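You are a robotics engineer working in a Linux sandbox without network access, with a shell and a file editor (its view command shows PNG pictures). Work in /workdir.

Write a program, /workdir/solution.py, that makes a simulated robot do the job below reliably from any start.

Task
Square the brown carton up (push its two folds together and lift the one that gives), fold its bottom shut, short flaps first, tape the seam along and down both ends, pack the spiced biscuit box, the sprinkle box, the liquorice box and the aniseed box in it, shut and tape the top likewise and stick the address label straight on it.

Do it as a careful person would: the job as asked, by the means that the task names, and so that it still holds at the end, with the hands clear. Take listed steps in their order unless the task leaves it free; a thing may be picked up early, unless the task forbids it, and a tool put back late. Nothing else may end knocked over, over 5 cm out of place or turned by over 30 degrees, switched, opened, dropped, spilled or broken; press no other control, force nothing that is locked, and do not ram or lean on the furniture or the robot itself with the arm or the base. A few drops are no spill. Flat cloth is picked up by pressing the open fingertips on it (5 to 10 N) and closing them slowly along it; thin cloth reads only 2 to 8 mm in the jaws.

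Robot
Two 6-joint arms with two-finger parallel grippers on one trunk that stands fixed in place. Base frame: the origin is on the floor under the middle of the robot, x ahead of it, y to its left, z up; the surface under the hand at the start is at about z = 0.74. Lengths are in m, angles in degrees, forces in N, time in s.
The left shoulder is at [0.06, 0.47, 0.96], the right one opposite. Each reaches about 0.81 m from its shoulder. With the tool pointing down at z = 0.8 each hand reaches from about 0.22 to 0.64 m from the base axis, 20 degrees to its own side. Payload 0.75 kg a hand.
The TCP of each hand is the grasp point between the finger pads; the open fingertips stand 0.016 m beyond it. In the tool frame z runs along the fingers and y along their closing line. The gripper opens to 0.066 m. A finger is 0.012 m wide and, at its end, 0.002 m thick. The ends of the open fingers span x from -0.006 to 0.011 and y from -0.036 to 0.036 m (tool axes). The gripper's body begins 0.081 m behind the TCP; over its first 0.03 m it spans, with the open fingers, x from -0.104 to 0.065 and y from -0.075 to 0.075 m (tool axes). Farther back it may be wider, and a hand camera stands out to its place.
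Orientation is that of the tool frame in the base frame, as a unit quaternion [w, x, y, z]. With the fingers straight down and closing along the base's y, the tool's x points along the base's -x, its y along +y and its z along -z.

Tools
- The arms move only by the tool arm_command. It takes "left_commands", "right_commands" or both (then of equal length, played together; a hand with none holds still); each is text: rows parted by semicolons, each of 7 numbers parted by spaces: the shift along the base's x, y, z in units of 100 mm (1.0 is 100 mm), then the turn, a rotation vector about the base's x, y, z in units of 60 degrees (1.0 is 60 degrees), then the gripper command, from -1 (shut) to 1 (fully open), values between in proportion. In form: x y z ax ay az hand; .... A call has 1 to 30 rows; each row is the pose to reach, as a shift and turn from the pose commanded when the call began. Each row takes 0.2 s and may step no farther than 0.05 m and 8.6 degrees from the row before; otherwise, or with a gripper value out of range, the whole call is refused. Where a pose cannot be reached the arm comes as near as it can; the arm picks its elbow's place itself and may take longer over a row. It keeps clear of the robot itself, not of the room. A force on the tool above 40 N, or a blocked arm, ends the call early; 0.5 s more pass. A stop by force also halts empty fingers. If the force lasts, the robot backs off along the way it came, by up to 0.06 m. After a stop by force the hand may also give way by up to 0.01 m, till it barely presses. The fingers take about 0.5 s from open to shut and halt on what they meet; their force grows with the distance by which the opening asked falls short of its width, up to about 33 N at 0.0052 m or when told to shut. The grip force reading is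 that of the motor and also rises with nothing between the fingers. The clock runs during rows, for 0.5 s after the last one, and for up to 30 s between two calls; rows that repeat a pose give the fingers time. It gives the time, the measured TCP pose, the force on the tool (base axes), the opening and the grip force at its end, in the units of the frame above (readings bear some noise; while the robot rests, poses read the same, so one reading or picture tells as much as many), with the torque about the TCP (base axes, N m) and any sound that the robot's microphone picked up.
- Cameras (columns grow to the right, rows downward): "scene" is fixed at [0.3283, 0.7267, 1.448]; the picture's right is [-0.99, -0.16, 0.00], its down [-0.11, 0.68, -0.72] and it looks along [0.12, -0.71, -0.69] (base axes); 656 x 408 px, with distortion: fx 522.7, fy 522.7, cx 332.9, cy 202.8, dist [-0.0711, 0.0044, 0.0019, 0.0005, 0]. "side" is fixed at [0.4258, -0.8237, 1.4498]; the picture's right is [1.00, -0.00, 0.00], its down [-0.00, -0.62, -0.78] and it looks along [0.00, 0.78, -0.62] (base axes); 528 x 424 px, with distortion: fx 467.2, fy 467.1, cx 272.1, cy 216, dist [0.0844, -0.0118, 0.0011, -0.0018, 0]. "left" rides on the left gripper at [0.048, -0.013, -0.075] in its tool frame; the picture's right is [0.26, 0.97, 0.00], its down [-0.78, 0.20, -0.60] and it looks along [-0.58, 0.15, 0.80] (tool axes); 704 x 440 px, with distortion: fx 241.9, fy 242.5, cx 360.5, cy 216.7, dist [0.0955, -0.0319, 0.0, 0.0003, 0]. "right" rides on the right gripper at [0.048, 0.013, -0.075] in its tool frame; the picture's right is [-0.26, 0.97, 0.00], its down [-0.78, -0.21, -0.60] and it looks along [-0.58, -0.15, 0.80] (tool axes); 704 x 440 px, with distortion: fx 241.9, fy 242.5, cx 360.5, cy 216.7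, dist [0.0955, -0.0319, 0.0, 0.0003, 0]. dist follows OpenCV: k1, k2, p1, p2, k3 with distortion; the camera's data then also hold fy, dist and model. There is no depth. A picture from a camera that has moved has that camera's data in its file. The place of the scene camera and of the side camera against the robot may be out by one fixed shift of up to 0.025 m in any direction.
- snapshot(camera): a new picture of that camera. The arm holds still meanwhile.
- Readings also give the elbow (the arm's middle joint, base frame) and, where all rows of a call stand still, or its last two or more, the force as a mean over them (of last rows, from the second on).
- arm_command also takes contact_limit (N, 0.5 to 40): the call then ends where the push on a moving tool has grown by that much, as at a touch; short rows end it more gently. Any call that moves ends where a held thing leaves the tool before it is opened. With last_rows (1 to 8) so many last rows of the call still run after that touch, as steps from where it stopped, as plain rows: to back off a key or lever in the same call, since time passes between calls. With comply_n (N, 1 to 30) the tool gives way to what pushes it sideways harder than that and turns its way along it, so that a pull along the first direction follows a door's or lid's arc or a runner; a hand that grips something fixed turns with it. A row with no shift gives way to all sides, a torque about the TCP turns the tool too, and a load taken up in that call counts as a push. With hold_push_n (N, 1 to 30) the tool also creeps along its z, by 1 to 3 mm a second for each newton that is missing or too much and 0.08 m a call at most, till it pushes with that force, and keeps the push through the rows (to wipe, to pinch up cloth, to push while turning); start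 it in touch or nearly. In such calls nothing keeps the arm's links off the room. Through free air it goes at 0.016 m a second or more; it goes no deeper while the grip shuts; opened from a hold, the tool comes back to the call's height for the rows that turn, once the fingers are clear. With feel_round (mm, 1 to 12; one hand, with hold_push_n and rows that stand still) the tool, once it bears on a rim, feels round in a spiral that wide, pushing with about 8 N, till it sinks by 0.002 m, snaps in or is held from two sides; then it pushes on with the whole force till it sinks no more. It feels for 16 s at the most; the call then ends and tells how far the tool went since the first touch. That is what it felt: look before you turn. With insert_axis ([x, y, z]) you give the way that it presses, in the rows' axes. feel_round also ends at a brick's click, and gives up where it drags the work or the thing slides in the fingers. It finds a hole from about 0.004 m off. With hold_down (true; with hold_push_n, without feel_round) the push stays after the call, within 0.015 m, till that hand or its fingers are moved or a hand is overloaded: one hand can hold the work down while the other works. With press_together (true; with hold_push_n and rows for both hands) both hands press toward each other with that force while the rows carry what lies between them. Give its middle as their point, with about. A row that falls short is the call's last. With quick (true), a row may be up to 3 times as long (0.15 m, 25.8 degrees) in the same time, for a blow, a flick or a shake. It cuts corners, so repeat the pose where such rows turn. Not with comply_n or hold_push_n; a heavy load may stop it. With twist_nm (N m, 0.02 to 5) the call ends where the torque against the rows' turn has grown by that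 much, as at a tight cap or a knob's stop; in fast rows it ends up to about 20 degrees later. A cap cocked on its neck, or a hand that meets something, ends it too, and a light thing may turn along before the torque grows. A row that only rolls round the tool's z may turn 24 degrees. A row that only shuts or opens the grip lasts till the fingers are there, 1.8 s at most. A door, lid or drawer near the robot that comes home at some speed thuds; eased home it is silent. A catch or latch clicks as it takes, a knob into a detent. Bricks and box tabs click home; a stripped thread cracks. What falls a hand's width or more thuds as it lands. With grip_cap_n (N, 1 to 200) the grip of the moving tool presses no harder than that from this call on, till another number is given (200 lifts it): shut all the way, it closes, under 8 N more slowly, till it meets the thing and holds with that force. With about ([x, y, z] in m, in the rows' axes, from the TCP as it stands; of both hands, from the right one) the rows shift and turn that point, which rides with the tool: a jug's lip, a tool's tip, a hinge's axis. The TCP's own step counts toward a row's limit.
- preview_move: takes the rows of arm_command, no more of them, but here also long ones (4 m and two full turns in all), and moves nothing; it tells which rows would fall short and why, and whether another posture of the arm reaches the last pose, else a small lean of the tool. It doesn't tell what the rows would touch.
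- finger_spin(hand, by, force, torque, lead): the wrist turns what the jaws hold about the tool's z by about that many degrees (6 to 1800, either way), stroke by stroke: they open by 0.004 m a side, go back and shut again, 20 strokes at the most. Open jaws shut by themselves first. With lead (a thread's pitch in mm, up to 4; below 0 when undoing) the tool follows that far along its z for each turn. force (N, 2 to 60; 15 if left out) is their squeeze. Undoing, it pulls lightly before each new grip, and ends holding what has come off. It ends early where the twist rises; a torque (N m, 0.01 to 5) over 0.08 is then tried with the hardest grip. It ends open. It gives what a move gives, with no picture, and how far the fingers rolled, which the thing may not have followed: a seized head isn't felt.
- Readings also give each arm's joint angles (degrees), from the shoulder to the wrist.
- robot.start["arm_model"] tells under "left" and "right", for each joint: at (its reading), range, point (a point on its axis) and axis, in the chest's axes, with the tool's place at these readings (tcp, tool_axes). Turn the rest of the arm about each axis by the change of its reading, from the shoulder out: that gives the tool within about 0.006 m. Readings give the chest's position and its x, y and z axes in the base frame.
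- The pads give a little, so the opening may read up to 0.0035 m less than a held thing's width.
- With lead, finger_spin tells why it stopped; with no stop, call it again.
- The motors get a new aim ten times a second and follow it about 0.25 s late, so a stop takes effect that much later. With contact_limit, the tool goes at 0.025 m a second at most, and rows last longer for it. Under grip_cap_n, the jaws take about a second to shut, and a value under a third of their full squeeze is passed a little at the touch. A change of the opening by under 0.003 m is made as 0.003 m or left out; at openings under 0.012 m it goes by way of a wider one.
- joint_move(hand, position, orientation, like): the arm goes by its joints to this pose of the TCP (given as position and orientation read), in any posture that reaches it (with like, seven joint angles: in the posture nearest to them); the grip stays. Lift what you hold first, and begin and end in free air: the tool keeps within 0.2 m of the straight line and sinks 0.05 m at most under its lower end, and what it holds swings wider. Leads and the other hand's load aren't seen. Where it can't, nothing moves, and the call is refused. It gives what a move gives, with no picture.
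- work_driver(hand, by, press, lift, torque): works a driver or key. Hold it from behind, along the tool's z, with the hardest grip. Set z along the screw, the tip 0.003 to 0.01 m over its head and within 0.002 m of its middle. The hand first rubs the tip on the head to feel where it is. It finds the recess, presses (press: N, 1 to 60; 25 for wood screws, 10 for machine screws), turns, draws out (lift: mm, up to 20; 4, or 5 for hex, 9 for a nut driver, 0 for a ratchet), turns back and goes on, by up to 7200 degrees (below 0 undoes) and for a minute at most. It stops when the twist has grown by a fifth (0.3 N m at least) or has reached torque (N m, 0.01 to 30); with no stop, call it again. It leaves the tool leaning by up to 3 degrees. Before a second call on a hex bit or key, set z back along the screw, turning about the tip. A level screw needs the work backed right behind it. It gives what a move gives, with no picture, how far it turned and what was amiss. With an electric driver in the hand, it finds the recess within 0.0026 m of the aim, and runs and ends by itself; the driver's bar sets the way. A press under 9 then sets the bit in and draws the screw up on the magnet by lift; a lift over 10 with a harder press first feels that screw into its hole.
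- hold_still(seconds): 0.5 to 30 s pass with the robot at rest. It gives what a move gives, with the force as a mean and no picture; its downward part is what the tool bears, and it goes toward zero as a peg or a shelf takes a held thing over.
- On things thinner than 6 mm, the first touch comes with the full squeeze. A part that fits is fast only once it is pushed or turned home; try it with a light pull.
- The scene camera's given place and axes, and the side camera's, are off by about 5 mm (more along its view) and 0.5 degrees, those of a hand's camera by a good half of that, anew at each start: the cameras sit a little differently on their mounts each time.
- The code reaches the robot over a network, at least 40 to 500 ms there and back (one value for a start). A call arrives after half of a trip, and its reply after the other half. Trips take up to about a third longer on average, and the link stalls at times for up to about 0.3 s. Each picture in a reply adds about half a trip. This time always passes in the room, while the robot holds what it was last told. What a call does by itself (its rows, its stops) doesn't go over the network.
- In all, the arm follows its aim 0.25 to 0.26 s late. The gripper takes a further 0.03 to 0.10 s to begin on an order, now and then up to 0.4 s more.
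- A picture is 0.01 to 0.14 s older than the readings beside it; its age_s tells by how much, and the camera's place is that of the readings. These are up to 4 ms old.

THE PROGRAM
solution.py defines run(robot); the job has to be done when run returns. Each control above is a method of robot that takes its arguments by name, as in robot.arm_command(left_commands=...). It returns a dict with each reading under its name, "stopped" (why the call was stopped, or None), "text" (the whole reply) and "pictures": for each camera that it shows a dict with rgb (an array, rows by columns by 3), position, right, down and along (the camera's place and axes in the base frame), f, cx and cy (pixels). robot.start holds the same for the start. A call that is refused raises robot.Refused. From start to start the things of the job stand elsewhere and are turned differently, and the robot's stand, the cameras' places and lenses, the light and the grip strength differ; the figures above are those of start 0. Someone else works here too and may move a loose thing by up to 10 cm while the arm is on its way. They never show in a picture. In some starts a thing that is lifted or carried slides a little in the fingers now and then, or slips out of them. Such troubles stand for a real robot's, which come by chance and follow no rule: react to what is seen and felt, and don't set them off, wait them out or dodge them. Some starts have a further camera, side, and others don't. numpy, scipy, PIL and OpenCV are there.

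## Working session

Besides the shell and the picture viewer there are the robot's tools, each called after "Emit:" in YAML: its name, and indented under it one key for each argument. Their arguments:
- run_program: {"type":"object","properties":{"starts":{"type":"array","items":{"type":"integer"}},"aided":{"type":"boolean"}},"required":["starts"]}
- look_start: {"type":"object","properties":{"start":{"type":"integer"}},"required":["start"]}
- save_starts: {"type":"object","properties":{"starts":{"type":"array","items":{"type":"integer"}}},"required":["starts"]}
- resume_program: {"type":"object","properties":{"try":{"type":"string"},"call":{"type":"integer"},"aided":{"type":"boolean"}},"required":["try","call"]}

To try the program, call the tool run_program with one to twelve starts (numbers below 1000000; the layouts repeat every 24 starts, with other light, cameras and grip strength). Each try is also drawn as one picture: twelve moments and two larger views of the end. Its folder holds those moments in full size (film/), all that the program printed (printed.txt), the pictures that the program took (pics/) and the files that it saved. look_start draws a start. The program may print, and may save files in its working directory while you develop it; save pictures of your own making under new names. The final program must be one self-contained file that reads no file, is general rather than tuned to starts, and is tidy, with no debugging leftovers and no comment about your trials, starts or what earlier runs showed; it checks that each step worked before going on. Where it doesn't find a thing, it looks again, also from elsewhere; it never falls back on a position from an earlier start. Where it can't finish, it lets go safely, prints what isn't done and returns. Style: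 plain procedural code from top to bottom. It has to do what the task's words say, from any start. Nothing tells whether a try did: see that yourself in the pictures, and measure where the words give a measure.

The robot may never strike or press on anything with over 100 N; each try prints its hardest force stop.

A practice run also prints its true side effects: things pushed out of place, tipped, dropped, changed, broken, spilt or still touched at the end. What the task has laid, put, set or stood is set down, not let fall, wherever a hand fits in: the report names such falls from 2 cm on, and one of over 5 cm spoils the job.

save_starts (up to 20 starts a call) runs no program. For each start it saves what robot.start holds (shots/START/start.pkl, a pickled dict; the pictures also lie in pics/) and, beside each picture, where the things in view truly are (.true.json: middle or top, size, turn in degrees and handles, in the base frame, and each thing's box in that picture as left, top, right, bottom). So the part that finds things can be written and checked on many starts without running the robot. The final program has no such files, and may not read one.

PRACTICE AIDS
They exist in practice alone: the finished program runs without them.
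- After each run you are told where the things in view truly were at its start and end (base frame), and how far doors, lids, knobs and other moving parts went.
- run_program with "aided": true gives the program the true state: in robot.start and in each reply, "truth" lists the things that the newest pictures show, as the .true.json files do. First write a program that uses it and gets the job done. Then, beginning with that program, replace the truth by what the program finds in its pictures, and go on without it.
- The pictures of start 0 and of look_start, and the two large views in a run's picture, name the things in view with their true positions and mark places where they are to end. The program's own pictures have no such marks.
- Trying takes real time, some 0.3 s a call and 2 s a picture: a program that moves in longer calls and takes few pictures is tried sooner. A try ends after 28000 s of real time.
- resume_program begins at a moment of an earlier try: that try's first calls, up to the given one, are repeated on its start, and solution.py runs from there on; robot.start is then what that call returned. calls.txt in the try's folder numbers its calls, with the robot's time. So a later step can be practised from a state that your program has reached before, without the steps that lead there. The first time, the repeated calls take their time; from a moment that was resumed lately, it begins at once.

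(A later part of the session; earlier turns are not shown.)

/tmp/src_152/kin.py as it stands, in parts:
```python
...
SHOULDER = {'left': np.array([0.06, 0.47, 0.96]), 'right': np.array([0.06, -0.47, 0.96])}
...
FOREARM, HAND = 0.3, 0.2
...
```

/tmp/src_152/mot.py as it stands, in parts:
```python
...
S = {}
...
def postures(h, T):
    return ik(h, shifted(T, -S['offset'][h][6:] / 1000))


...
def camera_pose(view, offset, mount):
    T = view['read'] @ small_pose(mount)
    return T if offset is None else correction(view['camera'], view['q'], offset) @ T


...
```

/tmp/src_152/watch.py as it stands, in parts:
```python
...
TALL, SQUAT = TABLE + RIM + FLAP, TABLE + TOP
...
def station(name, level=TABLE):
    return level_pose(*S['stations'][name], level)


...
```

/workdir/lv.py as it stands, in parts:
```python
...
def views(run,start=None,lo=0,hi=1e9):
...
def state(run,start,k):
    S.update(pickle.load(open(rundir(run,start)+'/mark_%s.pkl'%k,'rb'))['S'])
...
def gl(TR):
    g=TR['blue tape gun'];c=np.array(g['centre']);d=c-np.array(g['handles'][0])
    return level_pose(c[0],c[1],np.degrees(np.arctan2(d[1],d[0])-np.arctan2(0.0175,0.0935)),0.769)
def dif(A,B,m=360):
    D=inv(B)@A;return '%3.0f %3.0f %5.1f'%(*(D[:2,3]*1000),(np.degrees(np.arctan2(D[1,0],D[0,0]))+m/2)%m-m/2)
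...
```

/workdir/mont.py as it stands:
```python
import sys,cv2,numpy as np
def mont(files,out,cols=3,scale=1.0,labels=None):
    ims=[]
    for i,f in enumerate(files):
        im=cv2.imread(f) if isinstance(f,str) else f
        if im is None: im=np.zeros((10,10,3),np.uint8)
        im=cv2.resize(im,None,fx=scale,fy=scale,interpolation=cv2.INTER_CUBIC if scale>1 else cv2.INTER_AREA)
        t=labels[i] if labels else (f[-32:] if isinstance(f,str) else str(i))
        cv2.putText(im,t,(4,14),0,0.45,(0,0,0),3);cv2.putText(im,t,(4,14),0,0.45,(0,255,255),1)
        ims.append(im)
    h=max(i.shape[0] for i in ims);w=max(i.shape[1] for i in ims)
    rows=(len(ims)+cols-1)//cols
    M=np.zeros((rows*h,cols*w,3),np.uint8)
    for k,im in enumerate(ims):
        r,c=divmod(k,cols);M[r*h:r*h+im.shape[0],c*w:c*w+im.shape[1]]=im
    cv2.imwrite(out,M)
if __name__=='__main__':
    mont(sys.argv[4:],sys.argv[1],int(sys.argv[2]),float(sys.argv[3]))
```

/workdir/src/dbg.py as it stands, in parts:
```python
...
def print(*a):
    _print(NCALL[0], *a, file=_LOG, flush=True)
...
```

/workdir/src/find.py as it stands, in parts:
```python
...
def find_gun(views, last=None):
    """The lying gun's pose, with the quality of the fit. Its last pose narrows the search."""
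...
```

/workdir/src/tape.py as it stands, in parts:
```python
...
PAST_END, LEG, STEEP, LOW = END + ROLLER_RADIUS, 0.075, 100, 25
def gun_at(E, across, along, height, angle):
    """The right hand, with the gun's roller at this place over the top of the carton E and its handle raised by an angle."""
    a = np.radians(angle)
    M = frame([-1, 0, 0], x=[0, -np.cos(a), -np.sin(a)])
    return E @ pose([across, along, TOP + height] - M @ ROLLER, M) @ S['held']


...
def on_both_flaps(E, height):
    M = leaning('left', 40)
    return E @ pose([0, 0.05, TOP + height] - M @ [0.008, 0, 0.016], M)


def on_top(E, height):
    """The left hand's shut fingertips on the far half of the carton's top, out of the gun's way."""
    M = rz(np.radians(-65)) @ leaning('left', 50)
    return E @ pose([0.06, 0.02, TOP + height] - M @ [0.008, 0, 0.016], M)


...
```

```bash
cd /workdir && grep -E "Trouble|cover|pressed|head on|held|search|gun |NOT|done" runs/154_start1044/log.txt | cut -c1-120 | head -60; awk '/pressed/{n++} n==1 && /^[0-9]+ +\. /' runs/154_start1044/log.txt | head -75 | cut -c1-100
```

```text
295   search tape gun 0.91 | C[330 -162 876] y-42 t90 w89 L88 R88 F52 B53 F[-4  2 -2][4 1 2]
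300   gun 0.65 12 | C[330 -162 876] y-42 t90 w89 L88 R88 F52 B53 F[-1  1  0][1 0 2]
312   gun 0.69 14 | C[330 -162 876] y-42 t90 w89 L88 R88 F52 B53 F[-1  1  0][1 0 3]
313 Trouble: a move was cut short: out of reach
329   search tape gun 0.94 | C[330 -162 876] y-42 t90 w89 L88 R88 F52 B53 F[-4  2 -2][6 3 1]
334   gun 0.64 11 | C[330 -162 876] y-42 t90 w89 L88 R88 F52 B53 F[-3  2 -1][0 0 2]
345   gun 0.59 16 | C[330 -162 876] y-42 t90 w89 L88 R88 F52 B53 F[ 1 -1  1][-2  0  1]
345 Trouble: the tape gun is not where it was
361   search tape gun 0.94 | C[330 -162 876] y-42 t90 w89 L88 R88 F52 B53 F[-5  1 -1][5 1 1]
366   gun 0.63 11 | C[330 -162 876] y-42 t90 w89 L88 R88 F52 B53 F[-3  2 -1][1 0 2]
377   gun 0.62 15 | C[330 -162 876] y-42 t90 w89 L88 R88 F52 B53 F[0 2 0][1 0 3]
378 Trouble: a move was cut short: out of reach
394   search tape gun 0.94 | C[330 -162 876] y-42 t90 w89 L88 R88 F52 B53 F[-4  1 -1][5 1 0]
399   gun 0.62 15 | C[330 -162 876] y-42 t90 w89 L88 R88 F52 B53 F[-2  1  0][0 1 2]
410   gun 0.61 16 | C[330 -162 876] y-42 t90 w89 L88 R88 F52 B53 F[-2  1  0][ 1 -1  1]
411 Trouble: a move was cut short: out of reach
427   search tape gun 0.94 | C[330 -162 876] y-42 t90 w89 L88 R88 F52 B53 F[-4  2 -1][4 1 1]
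432   gun 0.65 11 | C[330 -162 876] y-42 t90 w89 L88 R88 F52 B53 F[-3  1 -1][1 1 1]
443   gun 0.64 12 | C[330 -162 876] y-42 t90 w89 L88 R88 F52 B53 F[-1  1  0][0 1 2]
444 Trouble: a move was cut short: out of reach
460   search tape gun 0.94 | C[330 -162 876] y-42 t90 w89 L88 R88 F52 B53 F[-4  1 -2][6 2 1]
465   gun 0.63 17 | C[330 -162 876] y-42 t90 w89 L88 R88 F52 B53 F[-3  1 -1][ 0 -1  2]
477   gun 0.63 18 | C[330 -162 876] y-42 t90 w89 L88 R88 F52 B53 F[-1  0  0][-2  1  7]
478 Trouble: a move was cut short: out of reach
494   search tape gun 0.95 | C[330 -162 876] y-42 t90 w89 L88 R88 F52 B53 F[-4  2 -2][5 1 1]
499   gun 0.65 11 | C[330 -162 876] y-42 t90 w89 L88 R88 F52 B53 F[-3  1 -1][0 0 2]
510   gun 0.71 10 | C[330 -162 876] y-42 t90 w89 L88 R88 F52 B53 F[0 1 0][ 1 -1 -1]
511 Trouble: a move was cut short: out of reach
527   search tape gun 0.94 | C[330 -162 876] y-42 t90 w89 L88 R88 F52 B53 F[-5  1 -1][5 2 2]
532   gun 0.65 11 | C[330 -162 876] y-42 t90 w89 L88 R88 F52 B53 F[-4  1 -1][1 2 2]
543   gun 0.68 13 | C[330 -162 876] y-42 t90 w89 L88 R88 F52 B53 F[-1  0  0][0 0 2]
544 Trouble: a move was cut short: out of reach
560   search tape gun 0.94 | C[330 -162 876] y-42 t90 w89 L88 R88 F52 B53 F[-5  2 -1][5 1 0]
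565   gun 0.64 11 | C[330 -162 876] y-42 t90 w89 L88 R88 F52 B53 F[-2  2  0][1 1 2]
577   gun 0.73 10 | C[330 -162 876] y-42 t90 w89 L88 R88 F52 B53 F[-1  0  1][ 1 -1  2]
585   held 0.72 | C[330 -162 876] y-42 t90 w89 L88 R88 F52 B53 F[ 0 -1  3][-7 -2 -8]
586   head on 0.86 [ -6.    8.6 -12.7  -0.1   5.1  -0.1] | C[330 -162 876] y-42 t90 w89 L88 R88 F52 B53 F[ 0 -1  3][-7 -
604   pressed | C[330 -161 876] y-42 t90 w89 L90 R90 F90 B90 F[-3  7 19][-2 -1 -5]
713   cover 0.00 0 20 | C[331 -156 876] y-41 t90 w89 L88 R88 F53 B53 F[ 3 -2  1][-9 -1 -4]
723   search tape gun 0.95 | C[331 -156 876] y-41 t90 w89 L88 R88 F53 B53 F[-5  2 -2][6 2 2]
728   gun 0.86 6 | C[331 -156 876] y-41 t90 w89 L88 R88 F53 B53 F[-3  0 -1][1 0 3]
736   held 0.84 | C[331 -156 876] y-41 t90 w89 L88 R88 F53 B53 F[0 0 2][-6 -2 -7]
737   head on 0.87 [ -5.1   6.9 -15.5   0.    4.5  -0.3] | C[331 -156 876] y-41 t90 w89 L88 R88 F53 B53 F[0 0 2][-6 -2 -
756   pressed | C[332 -155 876] y-41 t90 w88 L90 R90 F90 B90 F[-3  2 22][-3  0 -5]
829   cover 0.35 45 45 | C[331 -156 876] y-41 t90 w88 L90 R90 F90 B90 F[ 4 -2  2][-8  0 -3]
839   search tape gun 0.92 | C[331 -156 876] y-41 t90 w88 L90 R90 F90 B90 F[-4  2 -2][5 2 1]
844   gun 0.89 5 | C[331 -156 876] y-41 t90 w88 L90 R90 F90 B90 F[-3  2  0][ 1 -1  3]
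851   held 0.79 | C[331 -156 876] y-41 t90 w88 L90 R90 F90 B90 F[ 1 -1  3][-8 -2 -7]
852   head on 0.85 [ -5.8   7.5 -14.4   0.2   4.6  -0.3] | C[331 -156 876] y-41 t90 w88 L90~ R90 F90 B90 F[ 1 -1  3][-8 
870   pressed | C[331 -157 876] y-41 t90 w88 L90 R90 F90 B90 F[ 0  0 16][-2 -1 -4]
944   cover 0.35 45 45 | C[332 -157 876] y-41 t90 w88 L90 R90 F90 B90 F[ 5 -3  1][-9  0 -3]
954   search tape gun 0.91 | C[332 -157 876] y-41 t90 w88 L90 R90 F90 B90 F[-4  2  0][5 0 1]
959   gun 0.86 6 | C[332 -157 876] y-41 t90 w88 L90 R90 F90 B90 F[-2  1  0][1 0 2]
967   held 0.84 | C[332 -157 876] y-41 t90 w88 L90 R90 F90 B90 F[1 0 2][-2 -1 -4]
968   head on 0.88 [ -5.3   7.  -15.7   0.7   4.8  -0.4] | C[332 -157 876] y-41 t90 w88 L90~ R90 F90 B90 F[1 0 2][-2 -1 
988   pressed | C[333 -159 876] y-41 t90 w88 L90 R90 F90 B90 F[ 0  1 19][-2  0 -4]
1064   cover 0.35 45 45 | C[332 -159 876] y-41 t90 w88 L90 R90 F90 B90 F[ 4 -2  1][-6  0 -3]
1074   search tape gun 0.92 | C[332 -159 876] y-41 t90 w88 L90 R90 F90 B90 F[-5  2 -1][ 3 -1  0]
1079   gun 0.87 6 | C[332 -159 876] y-41 t90 w88 L90 R90 F90~ B90 F[-3  1 -1][1 0 2]
1088   held 0.82 | C[332 -159 876] y-41 t90 w88 L90 R90 F90 B90 F[ 0 -1  2][-8 -2 -7]
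606    . 2 -150 -76 | -5 -146 -81 | 2 -156 -82 | 330 -162 F-6 M0.00 g21.8 
607    . 5 -151 -74 | -1 -149 -79 | 4 -161 -79 | 330 -162 F-4 M0.06 g21.8 
608    . 6 -131 -74 | 2 -131 -85 | 8 -143 -86 | 330 -162 F-5 M0.10 g21.8 
609    . 5 -127 -74 | -0 -130 -84 | 6 -141 -85 | 330 -162 F-4 M-0.02 g21.8 
610    . 5 -123 -74 | -1 -130 -84 | 4 -142 -86 | 330 -162 F-5 M-0.12 g21.8 
611    . 6 -119 -74 | -1 -131 -84 | 4 -141 -85 | 329 -162 F-5 M-0.27 g21.8 
612    . 7 -115 -74 | -1 -130 -84 | 5 -140 -85 | 329 -162 F-5 M-0.35 g21.8 
613    . 7 -111 -74 | 0 -129 -84 | 6 -142 -86 | 329 -162 F-5 M-0.48 g21.8 
614    . 7 -107 -74 | -1 -128 -83 | 6 -141 -85 | 329 -162 F-4 M-0.54 g21.8 
615    . 7 -103 -74 | -1 -127 -83 | 5 -143 -86 | 329 -162 F-5 M-0.63 g21.8 
616    . 8 -99 -74 | -1 -125 -82 | 7 -141 -86 | 329 -162 F-5 M-0.69 g22.0 
617    . 8 -99 -24 | -1 -120 -36 | 9 -142 -42 | 329 -162 F-8 M-0.67 g22.4 
619    . 3 -149 -78 | -6 -147 -82 | 12 -158 -84 | 329 -162 F-5 M0.07 g21.8 
620    . 6 -149 -75 | -1 -147 -80 | 16 -158 -82 | 329 -162 F-4 M-0.01 g21.8 
621    . 7 -129 -75 | 1 -130 -85 | 18 -142 -89 | 329 -162 F-5 M0.03 g21.8 
622    . 6 -125 -75 | 0 -130 -86 | 17 -142 -89 | 329 -162 F-5 M-0.11 g21.8 
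623    . 6 -121 -75 | -0 -130 -86 | 17 -141 -89 | 329 -162 F-5 M-0.19 g21.8 
624    . 6 -117 -75 | -0 -129 -86 | 16 -142 -90 | 329 -162 F-6 M-0.38 g21.8 
625    . 6 -113 -75 | -1 -129 -85 | 17 -142 -89 | 329 -163 F-5 M-0.46 g21.8 
626    . 7 -109 -75 | -1 -129 -85 | 15 -142 -89 | 329 -163 F-5 M-0.54 g21.8 
627    . 8 -105 -75 | -1 -127 -85 | 16 -143 -89 | 329 -163 F-4 M-0.59 g21.8 
628    . 8 -101 -75 | -0 -125 -84 | 17 -142 -88 | 329 -163 F-4 M-0.70 g22.1 
629    . 8 -97 -75 | 1 -123 -84 | 15 -142 -90 | 329 -163 F-5 M-0.70 g22.3 
630    . 8 -93 -75 | 0 -120 -83 | 17 -141 -89 | 329 -163 F-4 M-0.74 g22.5 
631    . 8 -89 -75 | 1 -117 -83 | 17 -143 -91 | 329 -163 F-4 M-0.76 g22.7 
632    . 7 -85 -75 | 0 -114 -84 | 17 -142 -92 | 329 -163 F-4 M-0.79 g23.0 
633    . 7 -81 -75 | -1 -110 -83 | 15 -143 -92 | 329 -163 F-4 M-0.79 g23.4 
634    . 7 -77 -75 | -1 -109 -83 | 16 -142 -93 | 329 -163 F-4 M-0.92 g23.5 
635    . 8 -77 -25 | -2 -108 -38 | 14 -143 -48 | 329 -163 F-8 M-1.04 g23.5 
637    . 4 -152 -75 | -1 -148 -79 | 23 -160 -86 | 329 -163 F-5 M0.03 g21.8 
638    . 4 -152 -75 | -2 -148 -79 | 23 -159 -85 | 329 -163 F-5 M0.05 g21.8 
639    . 5 -132 -75 | -0 -131 -85 | 24 -143 -92 | 329 -163 F-4 M0.01 g21.8 
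640    . 6 -128 -75 | -1 -130 -84 | 25 -142 -90 | 329 -163 F-6 M-0.06 g21.8 
641    . 6 -124 -75 | 0 -130 -85 | 24 -141 -91 | 329 -163 F-5 M-0.18 g21.8 
642    . 6 -120 -75 | -0 -130 -85 | 25 -142 -91 | 329 -163 F-4 M-0.39 g21.8 
643    . 6 -116 -75 | -1 -130 -85 | 23 -142 -91 | 329 -163 F-5 M-0.41 g21.8 
644    . 7 -112 -75 | -1 -130 -85 | 25 -143 -91 | 329 -163 F-4 M-0.57 g21.8 
645    . 7 -108 -75 | -0 -129 -85 | 24 -141 -90 | 329 -163 F-4 M-0.59 g21.8 
646    . 7 -104 -75 | 0 -128 -85 | 23 -144 -92 | 329 -163 F-5 M-0.67 g21.8 
647    . 7 -100 -75 | 0 -126 -84 | 24 -142 -91 | 329 -163 F-5 M-0.75 g22.1 
648    . 7 -96 -75 | -0 -123 -83 | 24 -142 -91 | 329 -163 F-5 M-0.75 g22.3 
649    . 7 -92 -75 | -0 -120 -83 | 23 -144 -93 | 329 -163 F-4 M-0.78 g22.5 
650    . 7 -88 -75 | -1 -117 -83 | 23 -143 -94 | 329 -163 F-4 M-0.78 g23.0 
651    . 8 -84 -75 | 0 -113 -84 | 25 -143 -95 | 329 -163 F-5 M-0.87 g23.2 
652    . 8 -80 -75 | -0 -110 -84 | 24 -143 -95 | 329 -163 F-5 M-0.90 g23.4 
653    . 8 -76 -75 | -0 -109 -83 | 23 -142 -95 | 329 -163 F-4 M-0.96 g23.7 
654    . 8 -76 -25 | -1 -109 -39 | 23 -143 -51 | 329 -163 F-9 M-1.13 g23.7 
655    . 8 -76 8 | -2 -109 -6 | 22 -142 -18 | 329 -163 F-8 M-1.29 g23.7 
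656    . 10 -77 15 | 1 -108 4 | 27 -143 -8 | 329 -163 F-8 M-1.01 g23.7 
657    . 9 -78 22 | 3 -102 17 | 26 -135 5 | 329 -163 F-4 M-0.58 g23.7 
658    . 7 -79 29 | 2 -82 24 | 28 -91 15 | 329 -163 F-5 M-0.10 g21.8 
659    . 6 -71 29 | 1 -72 19 | 27 -81 11 | 329 -163 F-2 M0.04 g21.8 
660    . 5 -71 21 | 3 -69 18 | 29 -77 11 | 329 -163 F-1 M0.17 g21.8 
661    . 4 -69 17 | 3 -69 18 | 29 -78 10 | 329 -163 F3 M0.27 g21.8 
662    . 2 -67 13 | 3 -67 18 | 30 -77 11 | 329 -163 F4 M0.32 g21.8 
663    . -0 -65 9 | 2 -66 18 | 29 -76 11 | 329 -163 F4 M0.37 g21.8 
664    . -1 -63 5 | 3 -64 17 | 30 -74 11 | 329 -163 F6 M0.46 g21.8 
665    . -3 -39 5 | 0 -40 17 | 27 -48 11 | 329 -163 F6 M0.47 g21.8 
668    . -3 21 5 | 2 20 18 | 28 11 11 | 330 -162 F6 M0.47 g21.8 
669    . -4 81 5 | 1 82 18 | 28 73 11 | 330 -162 F6 M0.48 g21.8 
670    . -5 81 9 | -3 82 17 | 23 69 11 | 331 -161 F0 M-0.04 g21.8 
671    . -3 81 13 | -5 78 14 | 21 65 12 | 331 -161 F-2 M-0.11 g21.8 
672    . -0 83 9 | -2 80 14 | 24 66 12 | 331 -161 F1 M-0.40 g21.8 
680    . 0 111 9 | -2 107 13 | 26 93 12 | 331 -161 F0 M-0.37 g21.8 
681    . 1 115 9 | 0 109 14 | 27 95 12 | 331 -161 F-1 M-0.42 g21.8 
682    . 1 119 9 | 1 114 13 | 28 100 12 | 331 -161 F-1 M-0.34 g21.8 
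683    . 0 123 8 | 1 119 13 | 29 104 12 | 331 -161 F0 M-0.37 g21.8 
684    . 0 127 8 | -1 124 14 | 26 110 12 | 331 -161 F-1 M-0.36 g21.8 
685    . 1 131 8 | -4 134 9 | 25 121 7 | 331 -161 F-2 M-0.10 g21.8 
686    . 3 135 3 | -1 143 2 | 25 129 -1 | 331 -161 F-3 M0.17 g21.8 
687    . 4 139 -4 | -1 146 -11 | 26 132 -14 | 331 -161 F-5 M0.26 g21.8 
688    . 5 129 -4 | -1 143 -20 | 27 130 -24 | 331 -161 F-6 M0.71 g21.8 
689    . 5 124 -4 | -1 143 -20 | 26 130 -25 | 331 -161 F-6 M0.71 g21.8 
690    . 6 124 -31 | 1 143 -37 | 30 131 -42 | 331 -161 F-2 M0.75 g21.8 
691    . 6 124 -69 | 1 142 -75 | 29 130 -79 | 331 -161 F-1 M0.76 g21.8 
```

```bash
cd /workdir && cat > t6.py <<'E'
from lv import *
state(153,1044,8)
for v in views(153,1044,26,311):
    if v['camera']=='right' and 'blue tape gun' in v['TR'] and v['TR']['blue tape gun']['t']>=v['n']-3 and (v['n']<36 or v['n']>285):
        v['T']=camera_pose(v,S['offset']['right'],S['mount']['right'])
        T=gl(v['TR']);G,q=find_gun([v],T)
        print(v['n'],v['q'].round(),v['T'][:3,3].round(2),'q%.2f'%q,dif(G,T))
print('1048')
state(153,1048,8)
print(S['stations'],S['shift'],S['tape gun'][:3,3],S['label'][:3,3])
for name,level in (('tape bottom',TALL),('tape top',SQUAT)):
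    E=station(name,level)
    for h,T in (('left',on_both_flaps(E,0.07)),('left',on_both_flaps(E,-0.01)),('left',on_top(E,0)),('right',gun_at(E,0,-PAST_END-0.03,0.02,95)),('right',gun_at(E,0,-PAST_END-0.012,-LEG,100)),('right',gun_at(E,0,0.08,0.012,100)),('right',gun_at(E,0,0.08,0.012,25)),('right',gun_at(E,0,PAST_END,-LEG,25))):
        print(name,h,T[:3,3].round(3),'%.3f'%np.linalg.norm(T[:3,3]-T[:3,2]*HAND-SHOULDER[h]),[q.round() for q in postures(h,T)])
E
python3 t6.py; grep -A1 "gun 0.69 14" runs/154_start1044/log.txt | cut -c1-330; awk '/== 13 /{f=1} f' runs/153_start1049/log.txt | cut -c1-110 | head -40
```

```text
26 [  23.   21.   66.   -4.  100. -118.] [ 0.5  -0.35  1.13] q0.88  -4  -8  -0.1
29 [ 20.   6. 101. -13.  68. -52.] [ 0.4  -0.4   1.05] q0.80  -8  -1   0.3
33 [ 20.   6. 101. -13.  68. -52.] [ 0.4  -0.4   1.05] q0.78  -8  -1   0.1
288 [ 22.   2.  99.  -9.  92. -58.] [ 0.35 -0.41  1.11] q0.93  -5  -4  -0.8
293 [ 17.   0. 147.   1.  32.  27.] [ 0.23 -0.38  0.89] q0.65   4   1  -0.7
305 [ 32.  10. 151. -97.  29. -38.] [ 0.33 -0.41  0.9 ] q0.65  -3  -1   1.3
1048
{'flat': array([0.37, 0.12, 0.  ]), 'open': array([ 0.35 , -0.025,  0.   ]), 'fold': array([ 0.35, -0.03, 16.  ]), 'tape top': array([ 0.396, -0.01 , 61.5  ]), 'label': array([ 0.38,  0.01, 20.  ]), 'turn': array([0.38, 0.05, 0.  ]), 'pack': array([0.37, 0.1 , 0.  ]), 'pack aside': array([0.355, 0.15 , 8.   ]), 'tape bottom': array([ 0.393, -0.03 , 58.5  ])} [0.   0.07 0.  ] [ 0.43  -0.287  0.769] [ 0.683 -0.198  0.815]
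tape bottom left [ 0.347 -0.002  1.017] 0.489 [array([ 67.,  18.,  83., -30.,  49.,  49.]), array([  67.,   18.,   83.,  150.,  -49., -131.])]
tape bottom left [ 0.347 -0.002  0.937] 0.461 [array([ 67.,  22.,  92., -38.,  37.,  60.]), array([  67.,   22.,   92.,  142.,  -37., -120.])]
tape bottom left [0.409 0.039 0.946] 0.474 [array([ 38.,  27.,  89.,  58.,  51., -92.]), array([  38.,   27.,   89., -122.,  -51.,   88.])]
tape bottom right [ 0.579 -0.137  1.129] 0.605 []
tape bottom right [ 0.577 -0.136  1.029] 0.563 [array([ 24.,  34.,  54.,  31.,  64., -38.]), array([  24.,   34.,   54., -149.,  -64.,  142.])]
tape bottom right [ 0.383 -0.017  1.116] 0.531 [array([50., 15., 69., 15., 58., -9.]), array([  50.,   15.,   69., -165.,  -58.,  171.])]
tape bottom right [0.199 0.096 1.049] 0.554 [array([ 95.,  39.,  58., -72.,  82.,  22.]), array([  95.,   39.,   58.,  108.,  -82., -158.])]
tape bottom right [0.151 0.125 0.962] 0.571 [array([100.,  53.,  49., -72.,  85.,  28.]), array([ 100.,   53.,   49.,  108.,  -85., -152.])]
tape top left [0.348 0.016 0.932] 0.448 [array([ 66.,  21.,  96., -41.,  37.,  65.]), array([  66.,   21.,   96.,  139.,  -37., -115.])]
tape top left [0.348 0.016 0.852] 0.433 [array([ 66.,  29., 100., -55.,  29.,  82.]), array([ 66.,  29., 100., 125., -29., -98.])]
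tape top left [0.407 0.059 0.861] 0.441 [array([  36.,   32.,   98.,   71.,   43., -109.]), array([  36.,   32.,   98., -109.,  -43.,   71.])]
tape top right [ 0.587 -0.107  1.044] 0.587 [array([ 27.,  41.,  40.,  26.,  69., -35.]), array([  27.,   41.,   40., -154.,  -69.,  145.])]
tape top right [ 0.585 -0.106  0.944] 0.560 [array([ 26.,  43.,  56.,  35.,  56., -45.]), array([  26.,   43.,   56., -145.,  -56.,  135.])]
tape top right [0.385 0.003 1.031] 0.503 [array([ 51.,  19.,  79.,  21.,  46., -17.]), array([  51.,   19.,   79., -159.,  -46.,  163.])]
tape top right [0.195 0.106 0.964] 0.537 [array([ 95.,  44.,  66., -75.,  76.,  33.]), array([  95.,   44.,   66.,  105.,  -76., -147.])]
tape top right [0.146 0.132 0.877] 0.565 [array([100.,  60.,  53., -74.,  79.,  37.]), array([ 100.,   60.,   53.,  106.,  -79., -143.])]
312   gun 0.69 14 | C[330 -162 876] y-42 t90 w89 L88 R88 F52 B53 F[-1  1  0][1 0 3]
313   TEXT right hand out of reach, approached as far as the arm can: row 3 (row 3: the arm would meet the robot's body; short by 0.02 m and 1.0 degrees) (array([ 34.,   8., 153., -98.,  29., -36.]), array([  34.,   21.,  152., -117.,   35.,   -9.]))
499 == 13 pack the aniseed box t=844
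504   watch q0.84 squat [395 32] y-0 a2 [ 2  1 -2  1] ERR 1 -1 y0.1 | C[478 36 792] y-90 t90 w88 L0 R-0 F1 B1 
509   box aniseed box left 0.71 4 | C[478 36 792] y-90 t90 w88 L0 R-0 F1 B1 F[ 0 -2  3][-2 -1  0]
514   search aniseed box 0.74 | C[478 36 792] y-90 t90 w88 L0 R-0 F1 B1 F[ 5 -1  0][-2 -1  0]
514 Trouble: the aniseed box is not where it was
525   watch q0.83 squat [395 32] y-0 a2 [ 2  1 -2  1] ERR 1 -2 y0.0 | C[478 36 792] y-90 t90 w88 L0 R-0 F1 B1 
527   inside 0.00 | C[478 36 792] y-90 t90 w88 L0 R-0 F1 B1 F[ 1 -1  2][-3  0  0]
532   watch q0.85 squat [395 32] y-0 a2 [ 2  1 -1  0] ERR 1 -2 y0.3 | C[478 36 792] y-90 t90 w88 L0 R-0 F1 B1 
537   box aniseed box left 0.77 3 | C[478 36 792] y-90 t90 w88 L0 R-0 F1 B1 F[0 0 2][2 0 1]
542   gripped 44.3 8.4 | C[478 36 792] y-90 t90 w88 L0 R-0 F1 B1 F[2 0 2][-1 -1  0]
542 Trouble: the left hand does not hold what it should
553   watch q0.84 squat [395 31] y-1 a1 [ 2  1 -1  1] ERR 1 -3 y-0.1 | C[478 36 792] y-90 t90 w88 L0 R-0 F1 B1
555   inside 0.00 | C[478 36 792] y-90 t90 w88 L0 R-0 F1 B1 F[1 0 1][-3 -1  0]
560   watch q0.83 squat [395 31] y-0 a2 [ 2  1 -2  1] ERR 1 -3 y0.0 | C[478 36 792] y-90 t90 w88 L0 R-0 F1 B1 
565   box aniseed box left 0.67 10 | C[478 36 792] y-90 t90 w88 L0 R-0 F1 B1 F[ 2 -1  2][-3 -2  1]
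570   gripped 44.6 8.7 | C[478 36 792] y-90 t90 w88 L0 R-0 F1 B1 F[-2  0  3][-1  0  0]
570 Trouble: the left hand does not hold what it should
581   watch q0.83 squat [395 31] y-1 a2 [ 2  1 -2  1] ERR 1 -2 y-0.1 | C[478 36 792] y-90 t90 w88 L0 R-0 F1 B1
583   inside 0.00 | C[478 36 792] y-90 t90 w88 L0 R-0 F1 B1 F[ 0 -1  2][-4 -1  0]
588   watch q0.84 squat [395 31] y-1 a2 [ 2  1 -3  1] ERR 1 -2 y0.0 | C[478 36 792] y-90 t90 w88 L0 R-0 F1 B1 
593   box aniseed box left 0.68 7 | C[478 36 792] y-90 t90 w88 L0 R-0 F1 B1 F[0 0 2][-3 -1 -2]
597   gripped 44.3 8.6 | C[478 36 792] y-90 t90 w88 L0 R-0 F1 B1 F[-1  0  3][-2 -1  0]
597 Trouble: the left hand does not hold what it should
608   watch q0.83 squat [395 31] y-1 a2 [ 2  1 -2  1] ERR 1 -2 y-0.1 | C[478 36 792] y-90 t90 w88 L0 R-0 F1 B1
610   inside 0.00 | C[478 36 792] y-90 t90 w88 L0 R-0 F1 B1 F[0 0 2][-3  0 -1]
615   watch q0.84 squat [395 31] y-1 a1 [ 2  1 -1  1] ERR 1 -3 y-0.0 | C[478 36 792] y-90 t90 w88 L0 R-0 F1 B1
620   box aniseed box left 0.69 13 | C[478 36 792] y-90 t90 w88 L0 R-0 F1 B1 F[0 0 2][-3 -1 -1]
624   gripped 44.3 9.1 | C[478 36 792] y-90 t90 w88 L0 R-0 F1 B1 F[ 1 -1  2][-2  1 -1]
624 Trouble: the left hand does not hold what it should
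635   watch q0.83 squat [395 32] y-1 a2 [ 2  1 -2  1] ERR 1 -2 y-0.1 | C[478 36 792] y-90 t90 w88 L0 R-0 F1 B1
637   inside 0.00 | C[478 36 792] y-90 t90 w88 L0 R-0 F1 B1 F[ 0 -1  1][-4 -1  0]
642   watch q0.84 squat [395 31] y-1 a2 [ 2  1 -2  1] ERR 1 -2 y-0.1 | C[478 36 792] y-90 t90 w88 L0 R-0 F1 B1
647   box aniseed box left 0.67 13 | C[478 36 792] y-90 t90 w88 L0 R-0 F1 B1 F[1 0 2][-3 -1  0]
652   search aniseed box 0.76 | C[478 36 792] y-90 t90 w88 L0 R-0 F1 B1 F[5 0 0][-3  0 -1]
652 Trouble: the aniseed box is not where it was
663   watch q0.84 squat [395 31] y-1 a2 [ 2  1 -2  1] ERR 1 -3 y-0.2 | C[478 36 792] y-90 t90 w88 L0 R-0 F1 B1
665   inside 0.00 | C[478 36 792] y-90 t90 w88 L0 R-0 F1 B1 F[ 1 -2  2][-4 -1 -1]
670   watch q0.84 squat [395 31] y-0 a2 [ 2  1 -2  1] ERR 1 -2 y0.0 | C[478 36 792] y-90 t90 w88 L0 R-0 F1 B1 
675   box aniseed box left 0.82 1 | C[478 36 792] y-90 t90 w88 L0 R-0 F1 B1 F[0 0 2][-4  0  0]
679   gripped 44.3 8.5 | C[478 36 792] y-90 t90 w88 L0 R-0 F1 B1 F[0 0 2][-2  0 -1]
```

```bash
cd /workdir && cat src/pack.py
```

```text
# Packing

BOXES = {'spiced biscuit box': np.array([0.14, 0.055, 0.04]), 'sprinkle box': np.array([0.11, 0.055, 0.04]),
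         'liquorice box': np.array([0.075, 0.05, 0.03]), 'aniseed box': np.array([0.08, 0.045, 0.032])}
SLOTS = dict(zip(BOXES, (0.023, -0.02, 0.024, -0.022)))
PARKING = {'left': ((0.26, 0.6), (0.26, 0.58), (0.42, 0.33)), 'right': ((0.38, 0.56), (-0.3, -0.15), (0.44, -0.2)),
           'beyond': ((0.58, 0.7), (-0.2, 0.0), (0.62, -0.08))}
GENTLE = 11
DECK = (pose([-0.35, 0, 0]), (1.02, 2.0, 0.86))


@functools.cache
def hand_points(gap):
    """Points on a hand's fingers, rail, cameras and wrist, in the tool frame."""
    fingers = [(x, s * (gap / 2 + y), 0.016 - d) for d in np.linspace(0, 0.085, 8) for s in (1, -1)
               for x in (-0.003 - 0.4 * min(d, 0.05), 0.008 + 0.27 * d) for y in (0, 0.002 + 0.4 * min(d, 0.06))]
    return np.vstack([fingers, lattice((-0.025, 0.025), (-0.075, 0.075), (-0.095, -0.075), 5),
                      lattice((0.03, 0.063), (-0.025, 0.025), (-0.1, -0.072), 3),
                      lattice((-0.12, -0.05), (-0.022, 0.022), (-0.14, -0.095), 3),
                      lattice((-0.033, 0.033), (-0.033, 0.033), (-0.22, -0.1), 4)])


def deck_room(h, T):
    """How far an open hand is from the robot's deck, as the motors reckon it."""
    return min([distance_to(DECK, at(fk(h, q - S['offset'][h][:6]), hand_points(OPEN))).min() for q in postures(h, T)[:1]] or [0])


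def can_follow(h, poses, least=6):
    return (max(np.linalg.norm(T[:3, 3] - T[:3, 2] * HAND - SHOULDER[h]) for T in poses) < 0.595
            and any(leeway(h, q, poses) > least for q in postures(h, poses[0])))


def box_holds(size):
    """Ways to hold a box across its width, the plainest first: the hand in the box's frame, and a roll allowed at the grasp."""
    holds = []
    for lean, roll, along in itertools.product(range(0, 51, 5), (0, -10, 10), (0, size[0] / 2 - 0.018)):
        M = ry(np.radians(lean)) @ frame(-UP, x=[1, 0, 0])
        tip = np.array([along - 0.008 * np.tan(np.radians(lean)), 0, max(size[2] - 0.022, 0.011)])
        holds.append((lean / 5 + abs(roll) / 2 + 5 * (along > 0), pose(tip - M @ [0.003, 0, 0.016], M), roll))
    return [hold[1:] for hold in sorted(holds, key=lambda hold: hold[0])]


def on_box(B, size, hold, roll):
    middle = [0, 0, size[2] / 2]
    return B @ pose(middle, rx(np.radians(roll))) @ inv(pose(middle)) @ hold


def arm_points(h, T):
    """Points on an open hand and on the forearm behind it."""
    forearm = [np.linspace(*fk(h, q, True)[1:], 8) + 0.04 * d for q in postures(h, T)[:1] for d in np.vstack([np.eye(3), -np.eye(3)])]
    return np.vstack([at(T, hand_points(OPEN)), *forearm])


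def obstacles():
    """The cuboids round the carton, the label feeder and the board that stands behind them, once they are known."""
    if 'stations' not in S:
        return []
    board = pose([S['label'][0, 3] + 0.28, 0.05, TABLE]), (0.4, 0.6, 0.35)
    return [carton_solid(*S['maybe'][0]), feeder(), board]


def ways_to_pick(B, size, others, carton):
    """Each hand, box pose and hold with which a box can be taken from among other things."""
    far = max(B[0, 3] + 0.07, 0.65)
    for hold, roll in box_holds(size):
        for h, F in itertools.product(HANDS, (B, B @ pose([0, 0, 0], rz(np.pi)))):
            T = on_box(F, size, hold, roll)
            points, way = at(T, hand_points(OPEN)), [backed(T, 0.09), backed(T, 0.045), T, shifted(T, 0.02 * UP)]
            if (points[:, 0].max() < far and all(distance_to(o, points).min() > 0.004 for o in others) and deck_room(h, T) > 0.004
                    and can_follow(h, way) and min(distance_to(carton, arm_points(h, A)).min() for A in way) > 0.012):
                yield h, F, hold, roll


def slot_level(name):
    """The height of what lies under a box in the carton: the boxes go in two layers of two."""
    k = list(BOXES).index(name)
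    return S['boxes'][list(BOXES)[k - 2]][1][2] if k > 1 else 0.0


def way_in(h, E, name, hold):
    """A hand's poses that bring a box down between the flaps to its slot, or None if there is no room."""
    size, edge, level = S['boxes'][name][1], SLOTS[name], slot_level(name)
    side, M = np.sign(edge), rz(np.radians(-90 * MIRROR[h]))
    for y in (0.04, 0.03, 0.02, 0.01):
        fits = []
        for tilt in range(19, 32, 2):
            roll = ry(np.radians(-tilt * side))
            T = pose(np.array([edge, y, level + CARD - RIM]) + roll @ [side * size[1] / 2, 0, 0], roll @ M) @ hold
            inside = at(T, hand_points(size[1] + 0.008))
            room = [SHORT / 2, LONG / 2] - np.abs(inside[inside[:, 2] < RIM + FLAP + 0.005, :2]).max(0)
            fits.append((min(room[0], 0.008) if room[1] > 0.008 else 0, -tilt, T))
        room, _, T = max(fits)
        way = [pose([0, y, RIM + FLAP + z], M) @ hold for z in (0.015, -0.02)]
        way = [E @ A for A in way + [shifted(T, z * UP) for z in (0.115 - level, 0.02, 0.001)]]
        if room > 0.004 and y - size[0] / 2 > -0.032 and can_follow(h, way):
            return way
    return None


def carton_solid(level, p):
    F = level_pose(*p[:3])
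    own = at(inv(F), carton_shape(level)(p).reshape(-1, 3))
    return F @ pose([*(own.max(0) + own.min(0))[:2] / 2, 0]), (*np.ptp(own[:, :2], axis=0), own[:, 2].max())


def other_things(name):
    """The cuboids round the tape gun, the label feeder and the other boxes that are still to be packed."""
    gun = shifted(S['tape gun'], (TABLE - GUN_LEVEL) * UP), (0.31, 0.13, 0.058)
    return [gun, feeder()] + [box for other, box in S['boxes'].items() if other != name and other not in S['packed']]


def look_for_box(name):
    def find(views):
        return max(find_box(views, name, last), find_box(views, name), key=lambda fit: fit[2])

    last = S['boxes'][name][0]
    S['boxes'][name], S['confirmed'] = search(name, find, last[:3, 3]), name


def take_box(name, plan_for):
    """Picks a box up gently, in the plainest way for which there is a plan. Gives hand, hold and plan, or None."""
    B, size = S['boxes'][name]
    for h, F, hold, roll in ways_to_pick(B, size, other_things(name), carton_solid(*S['maybe'][0])):
        plan = plan_for(h, hold)
        if plan is not None:
            break
    else:
        return None
    T = on_box(F, size, hold, roll)
    travel({h: backed(T, 0.09)}, headroom() + 0.03, {h: [T]}, **{h + '_grip': OPEN})
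    seen, lying, quality = find_box(look_round(), name, B, size if S.pop('confirmed', None) == name else None)
    seen = min(seen, seen @ pose([0, 0, 0], rz(np.pi)), key=lambda A: apart(A, F))
    dprint('box %s %s %.2f %.0f' % (name, h, quality, apart(seen, F) * 1000))
    if quality < 0.6 or apart(seen, F) > 0.03 or lying[1] != size[1]:
        S['boxes'][name] = seen if quality > 0.8 else B, size
        look_for_box(name)
        raise RuntimeError('the %s is not where it was' % name)
    T = on_box(seen, size, hold, roll)
    go({h: backed(T, 0.045)}, step=0.02, rest=1)
    settle({h: backed(T, 0.045)})
    go({h: T}, step=0.01, rest=1, contact_limit=20)
    go({h + '_grip': SHUT, 'rows': 3}, grip_cap_n=GENTLE, rest=3)
    dprint('gripped %.1f %.1f' % (opening(h) * 1000, S['read'][h + '_finger_force']))
    check_grip(h, size[1])
    S['carried'][h] = {'width': size[1], 'points': at(inv(hold), footprint(pose([0, 0, 0]), size)),
                       'put back': lambda: put_down(h, T @ inv(hold), size, hold)}
    go({h: raised(h, T, T[2, 3] + 0.07)}, step=0.012)
    check_grip(h, size[1])
    return h, hold, plan


def let_go_of_box(h, size):
    check_grip(h, size[1])
    del S['carried'][h]
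    go({h + '_grip': min(size[1] + 0.011, OPEN), 'rows': 3}, {h: backed(S['aim'][h], 0.03)}, step=0.008, grip_cap_n=200)


def put_in(h, way, size):
    """Sets a held box down in the carton."""
    travel({h: way[0]}, way[0][2, 3], {h: way})
    settle({h: way[0]}, 0.002)
    check_carton()
    check_grip(h, size[1])
    go(*[{h: T} for T in way[1:-1]], step=0.015, rest=1)
    dprint('low')
    go({h: way[-1]}, step=0.007, rest=1)
    dprint('down')
    let_go_of_box(h, size)
    go({h: shifted(way[2], 0.01 * UP)}, {h: way[1]}, {h: way[0]}, step=0.02)


def put_down(h, B, size, hold):
    T = B @ hold
    travel({h: shifted(T, 0.06 * UP)}, min(S['aim'][h][2, 3], headroom() + 0.08), {h: [T]})
    go({h: shifted(T, 0.02 * UP), 'step': 0.02}, {h: T}, step=0.007, rest=1)
    let_go_of_box(h, size)
    go({h: backed(T, 0.06)})


def draw_nearer(B, size):
    """Hooks the shut fingers over the far side of a box that lies too far off, and draws its nearer end round toward the shoulder."""
    h = min(HANDS, key=lambda h: np.linalg.norm(B[:3, 3] - SHOULDER[h]))
    out = unit((B[:3, 3] - SHOULDER[h]) * [1, 1, 0])
    signs = np.where(out @ B[:3, :2] > 0, 1, -1)
    edge = at(B, [-signs[0] * (size[0] / 2 - 0.014), signs[1] * size[1] / 2, size[2]])
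    pull, turn = -unit(signs[1] * B[:3, 1] + 0.6 * out), 0.2 * signs[0] * signs[1]
    for lean in np.radians(range(15, 46, 5)):
        M = frame(np.tan(lean) * rz(-turn) @ out - UP, x=-UP)
        start = pose(edge - 0.012 * pull - M @ [0.013, 0, -0.004], M)
        if can_follow(h, [start]):
            break
    start = within_reach(h, start, 0.585)
    way = [pose(edge + 0.05 * s * pull, rz(2 * s * turn)) @ shifted(start, -edge) for s in np.linspace(0, 1, 6)]
    way = [within_reach(h, T, 0.585) for T in way]
    travel({h: shifted(start, 0.03 * UP)}, 0.98, {h: way}, **{h + '_grip': SHUT})
    settle({h: shifted(start, 0.03 * UP)})
    go({h: start}, step=0.006, rest=1)
    dprint('hook %.0f %s' % (np.degrees(lean), mm((tool(h) - start)[:3, 3])))
    go(*[{h: T} for T in way], step=0.006, rest=1)
    dprint('hooked %s' % mm((tool(h) - way[-1])[:3, 3]))
    go({h: within_reach(h, shifted(way[-1], 0.06 * UP - 0.01 * pull))}, step=0.015)


def footprint(B, size):
    return at(B, lattice(*(size[:2, None] * [-0.5, 0.5]), (0.005, 0.005), 6)[::6])


def in_the_way(B, size):
    """Whether a box lies where the carton and the hands are going to be."""
    points, (level, p) = footprint(B, size), S['maybe'][0]
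    moves = np.linspace(0, 1, 4) if level == TABLE and p[3] < 15 else [0]
    goal = np.array([*station('flat')[:2, 3], 0, *p[3:]])
    return (((points - S['shift'])[:, :2] < [0.545, 0.225]).all(1).any()
            or any(distance_to(carton_solid(level, p + s * (goal - p)), points).min() < 0.008 * (s > 0) for s in moves))


def ways_beside(where, name, B, size):
    """The first few ways to take a box while the open carton stands at a station."""
    return itertools.islice(ways_to_pick(B, size, other_things(name), (station(where), (2 * SIDE + 0.02, 2 * END + 0.02, 0.19))), 12)


def packing_station(name, B, size):
    """The station at which the carton is to stand while a box is taken from a place and packed, or None."""
    for where in ('pack', 'pack aside'):
        if any(way_in(h, station(where, SQUAT), name, hold) for h, _, hold, _ in ways_beside(where, name, B, size)):
            return where
    return None


def parking_place(h, name, hold):
    """A free place where a hand can set a box down for later, or None. The right side is free only while packing."""
    (lying, size), solids = S['boxes'][name], other_things(name)
    zone = 'beyond' if h == 'right' and S['maybe'][0][0] != SQUAT else h
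    if zone == 'beyond' and lying[1, 3] > -0.04:
        return None
    xs, ys, best = PARKING[zone]
    spots = sorted(itertools.product(np.arange(*xs, 0.02), np.arange(*ys, 0.02)), key=lambda p: np.linalg.norm(np.subtract(p, best)))
    for gap, (x, y), turn in itertools.product((0.04, 0.022), spots, (0, 30, -30, 60, -60, 90)):
        B = level_pose(x, y, 180 + turn + np.degrees(np.arctan2(y - SHOULDER[h][1], x - SHOULDER[h][0])))
        T, points = B @ hold, footprint(B, size)
        if (x >= clear_of_shoulder(h, B[:3, 3]) - 0.02 and all(distance_to(o, points).min() > gap for o in solids)
                and on_table(footprint(B, size + 0.02)) and (zone == 'right' or not in_the_way(B, size))
                and all(distance_to(o, at(T, hand_points(OPEN))).min() > 0.006 for o in [carton_solid(*S['maybe'][0]), *solids])
                and deck_room(h, T) > 0.006 and can_follow(h, [shifted(T, 0.05 * UP), T])
                and (zone == 'beyond' or packing_station(name, B, size) == 'pack')):
            return B
    return None


def set_aside(name):
    """Moves a box to a free place, or else draws it nearer so that it can be taken."""
    B, size = S['boxes'][name]
    taken = take_box(name, lambda h, hold: parking_place(h, name, hold))
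    if taken:
        h, hold, place = taken
        put_down(h, place, size, hold)
        S['boxes'][name] = place, size
    else:
        draw_nearer(B, size)
        look_for_box(name)
        dprint('now %s %.0f' % (mm(S['boxes'][name][0][:2, 3]), yaw_of(S['boxes'][name][0])))


def make_room(name):
    """Sees that a box is out of the way and can be taken later. One that is left to the right hand is seen to while packing."""
    B, size = S['boxes'][name]
    if not in_the_way(B, size) and (B[1, 3] < 0 or packing_station(name, B, size)
                                    or any(h == 'right' for h, *_ in ways_beside('pack aside', name, B, size))):
        return True
    set_aside(name)
    return False


def colour_inside(view, E, name):
    """The area inside the carton that shows a box's colour, as a share of the box's top."""
    level = slot_level(name) + S['boxes'][name][1][2] - RIM
    uv = project(view, at(E, lattice((-0.075, 0.075), (-0.11, 0.11), (level, level), 30)[::30]))[None]
    red, yellow, bright = colours(view)
    field = BOX_COLOURS[name](view)
    if name == 'liquorice box':
        usual = [np.median(sample(c, uv)) for c in (red, yellow, bright)]
        field = (red < usual[0]) & (yellow < 0.55 * usual[1]) & (bright < usual[2])
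    return sample(field * view['clear'], uv).mean() * 0.15 * 0.22 / np.prod(BOXES[name][:2])


def lies_in_carton(E, name, least):
    """Looks into the carton for a box, of whose top at least a share has to show."""
    travel({'left': sighting('left', at(E, [0, 0.03, 0.25]), at(E, [0, 0.03, -RIM]), 20)}, headroom() + 0.02, left_grip=OPEN)
    share = colour_inside(look('left'), E, name)
    dprint('inside %.2f' % share)
    if share > least:
        S['packed'].append(name)
    return share > least


def pack(name):
    """Puts a box in the carton, by way of a handier place if need be, and looks whether it lies there."""
    E, (B, size) = watch()[0], S['boxes'][name]
    if S.pop('lifted', None) == name and lies_in_carton(E, name, 0.28):
        return True
    clear_of_box = 'pack aside' if B[1, 3] < 0 else 'fold'
    if not bring_to(packing_station(name, B, size) or clear_of_box, 0.025):
        return False
    S['lifted'] = name
    taken = take_box(name, lambda h, hold: way_in(h, E, name, hold))
    if not taken:
        set_aside(name)
        return False
    h, _, way = taken
    put_in(h, way, size)
    if h == 'right':
        travel({h: REST[h]}, headroom())
    return lies_in_carton(E, name, 0.12)
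```

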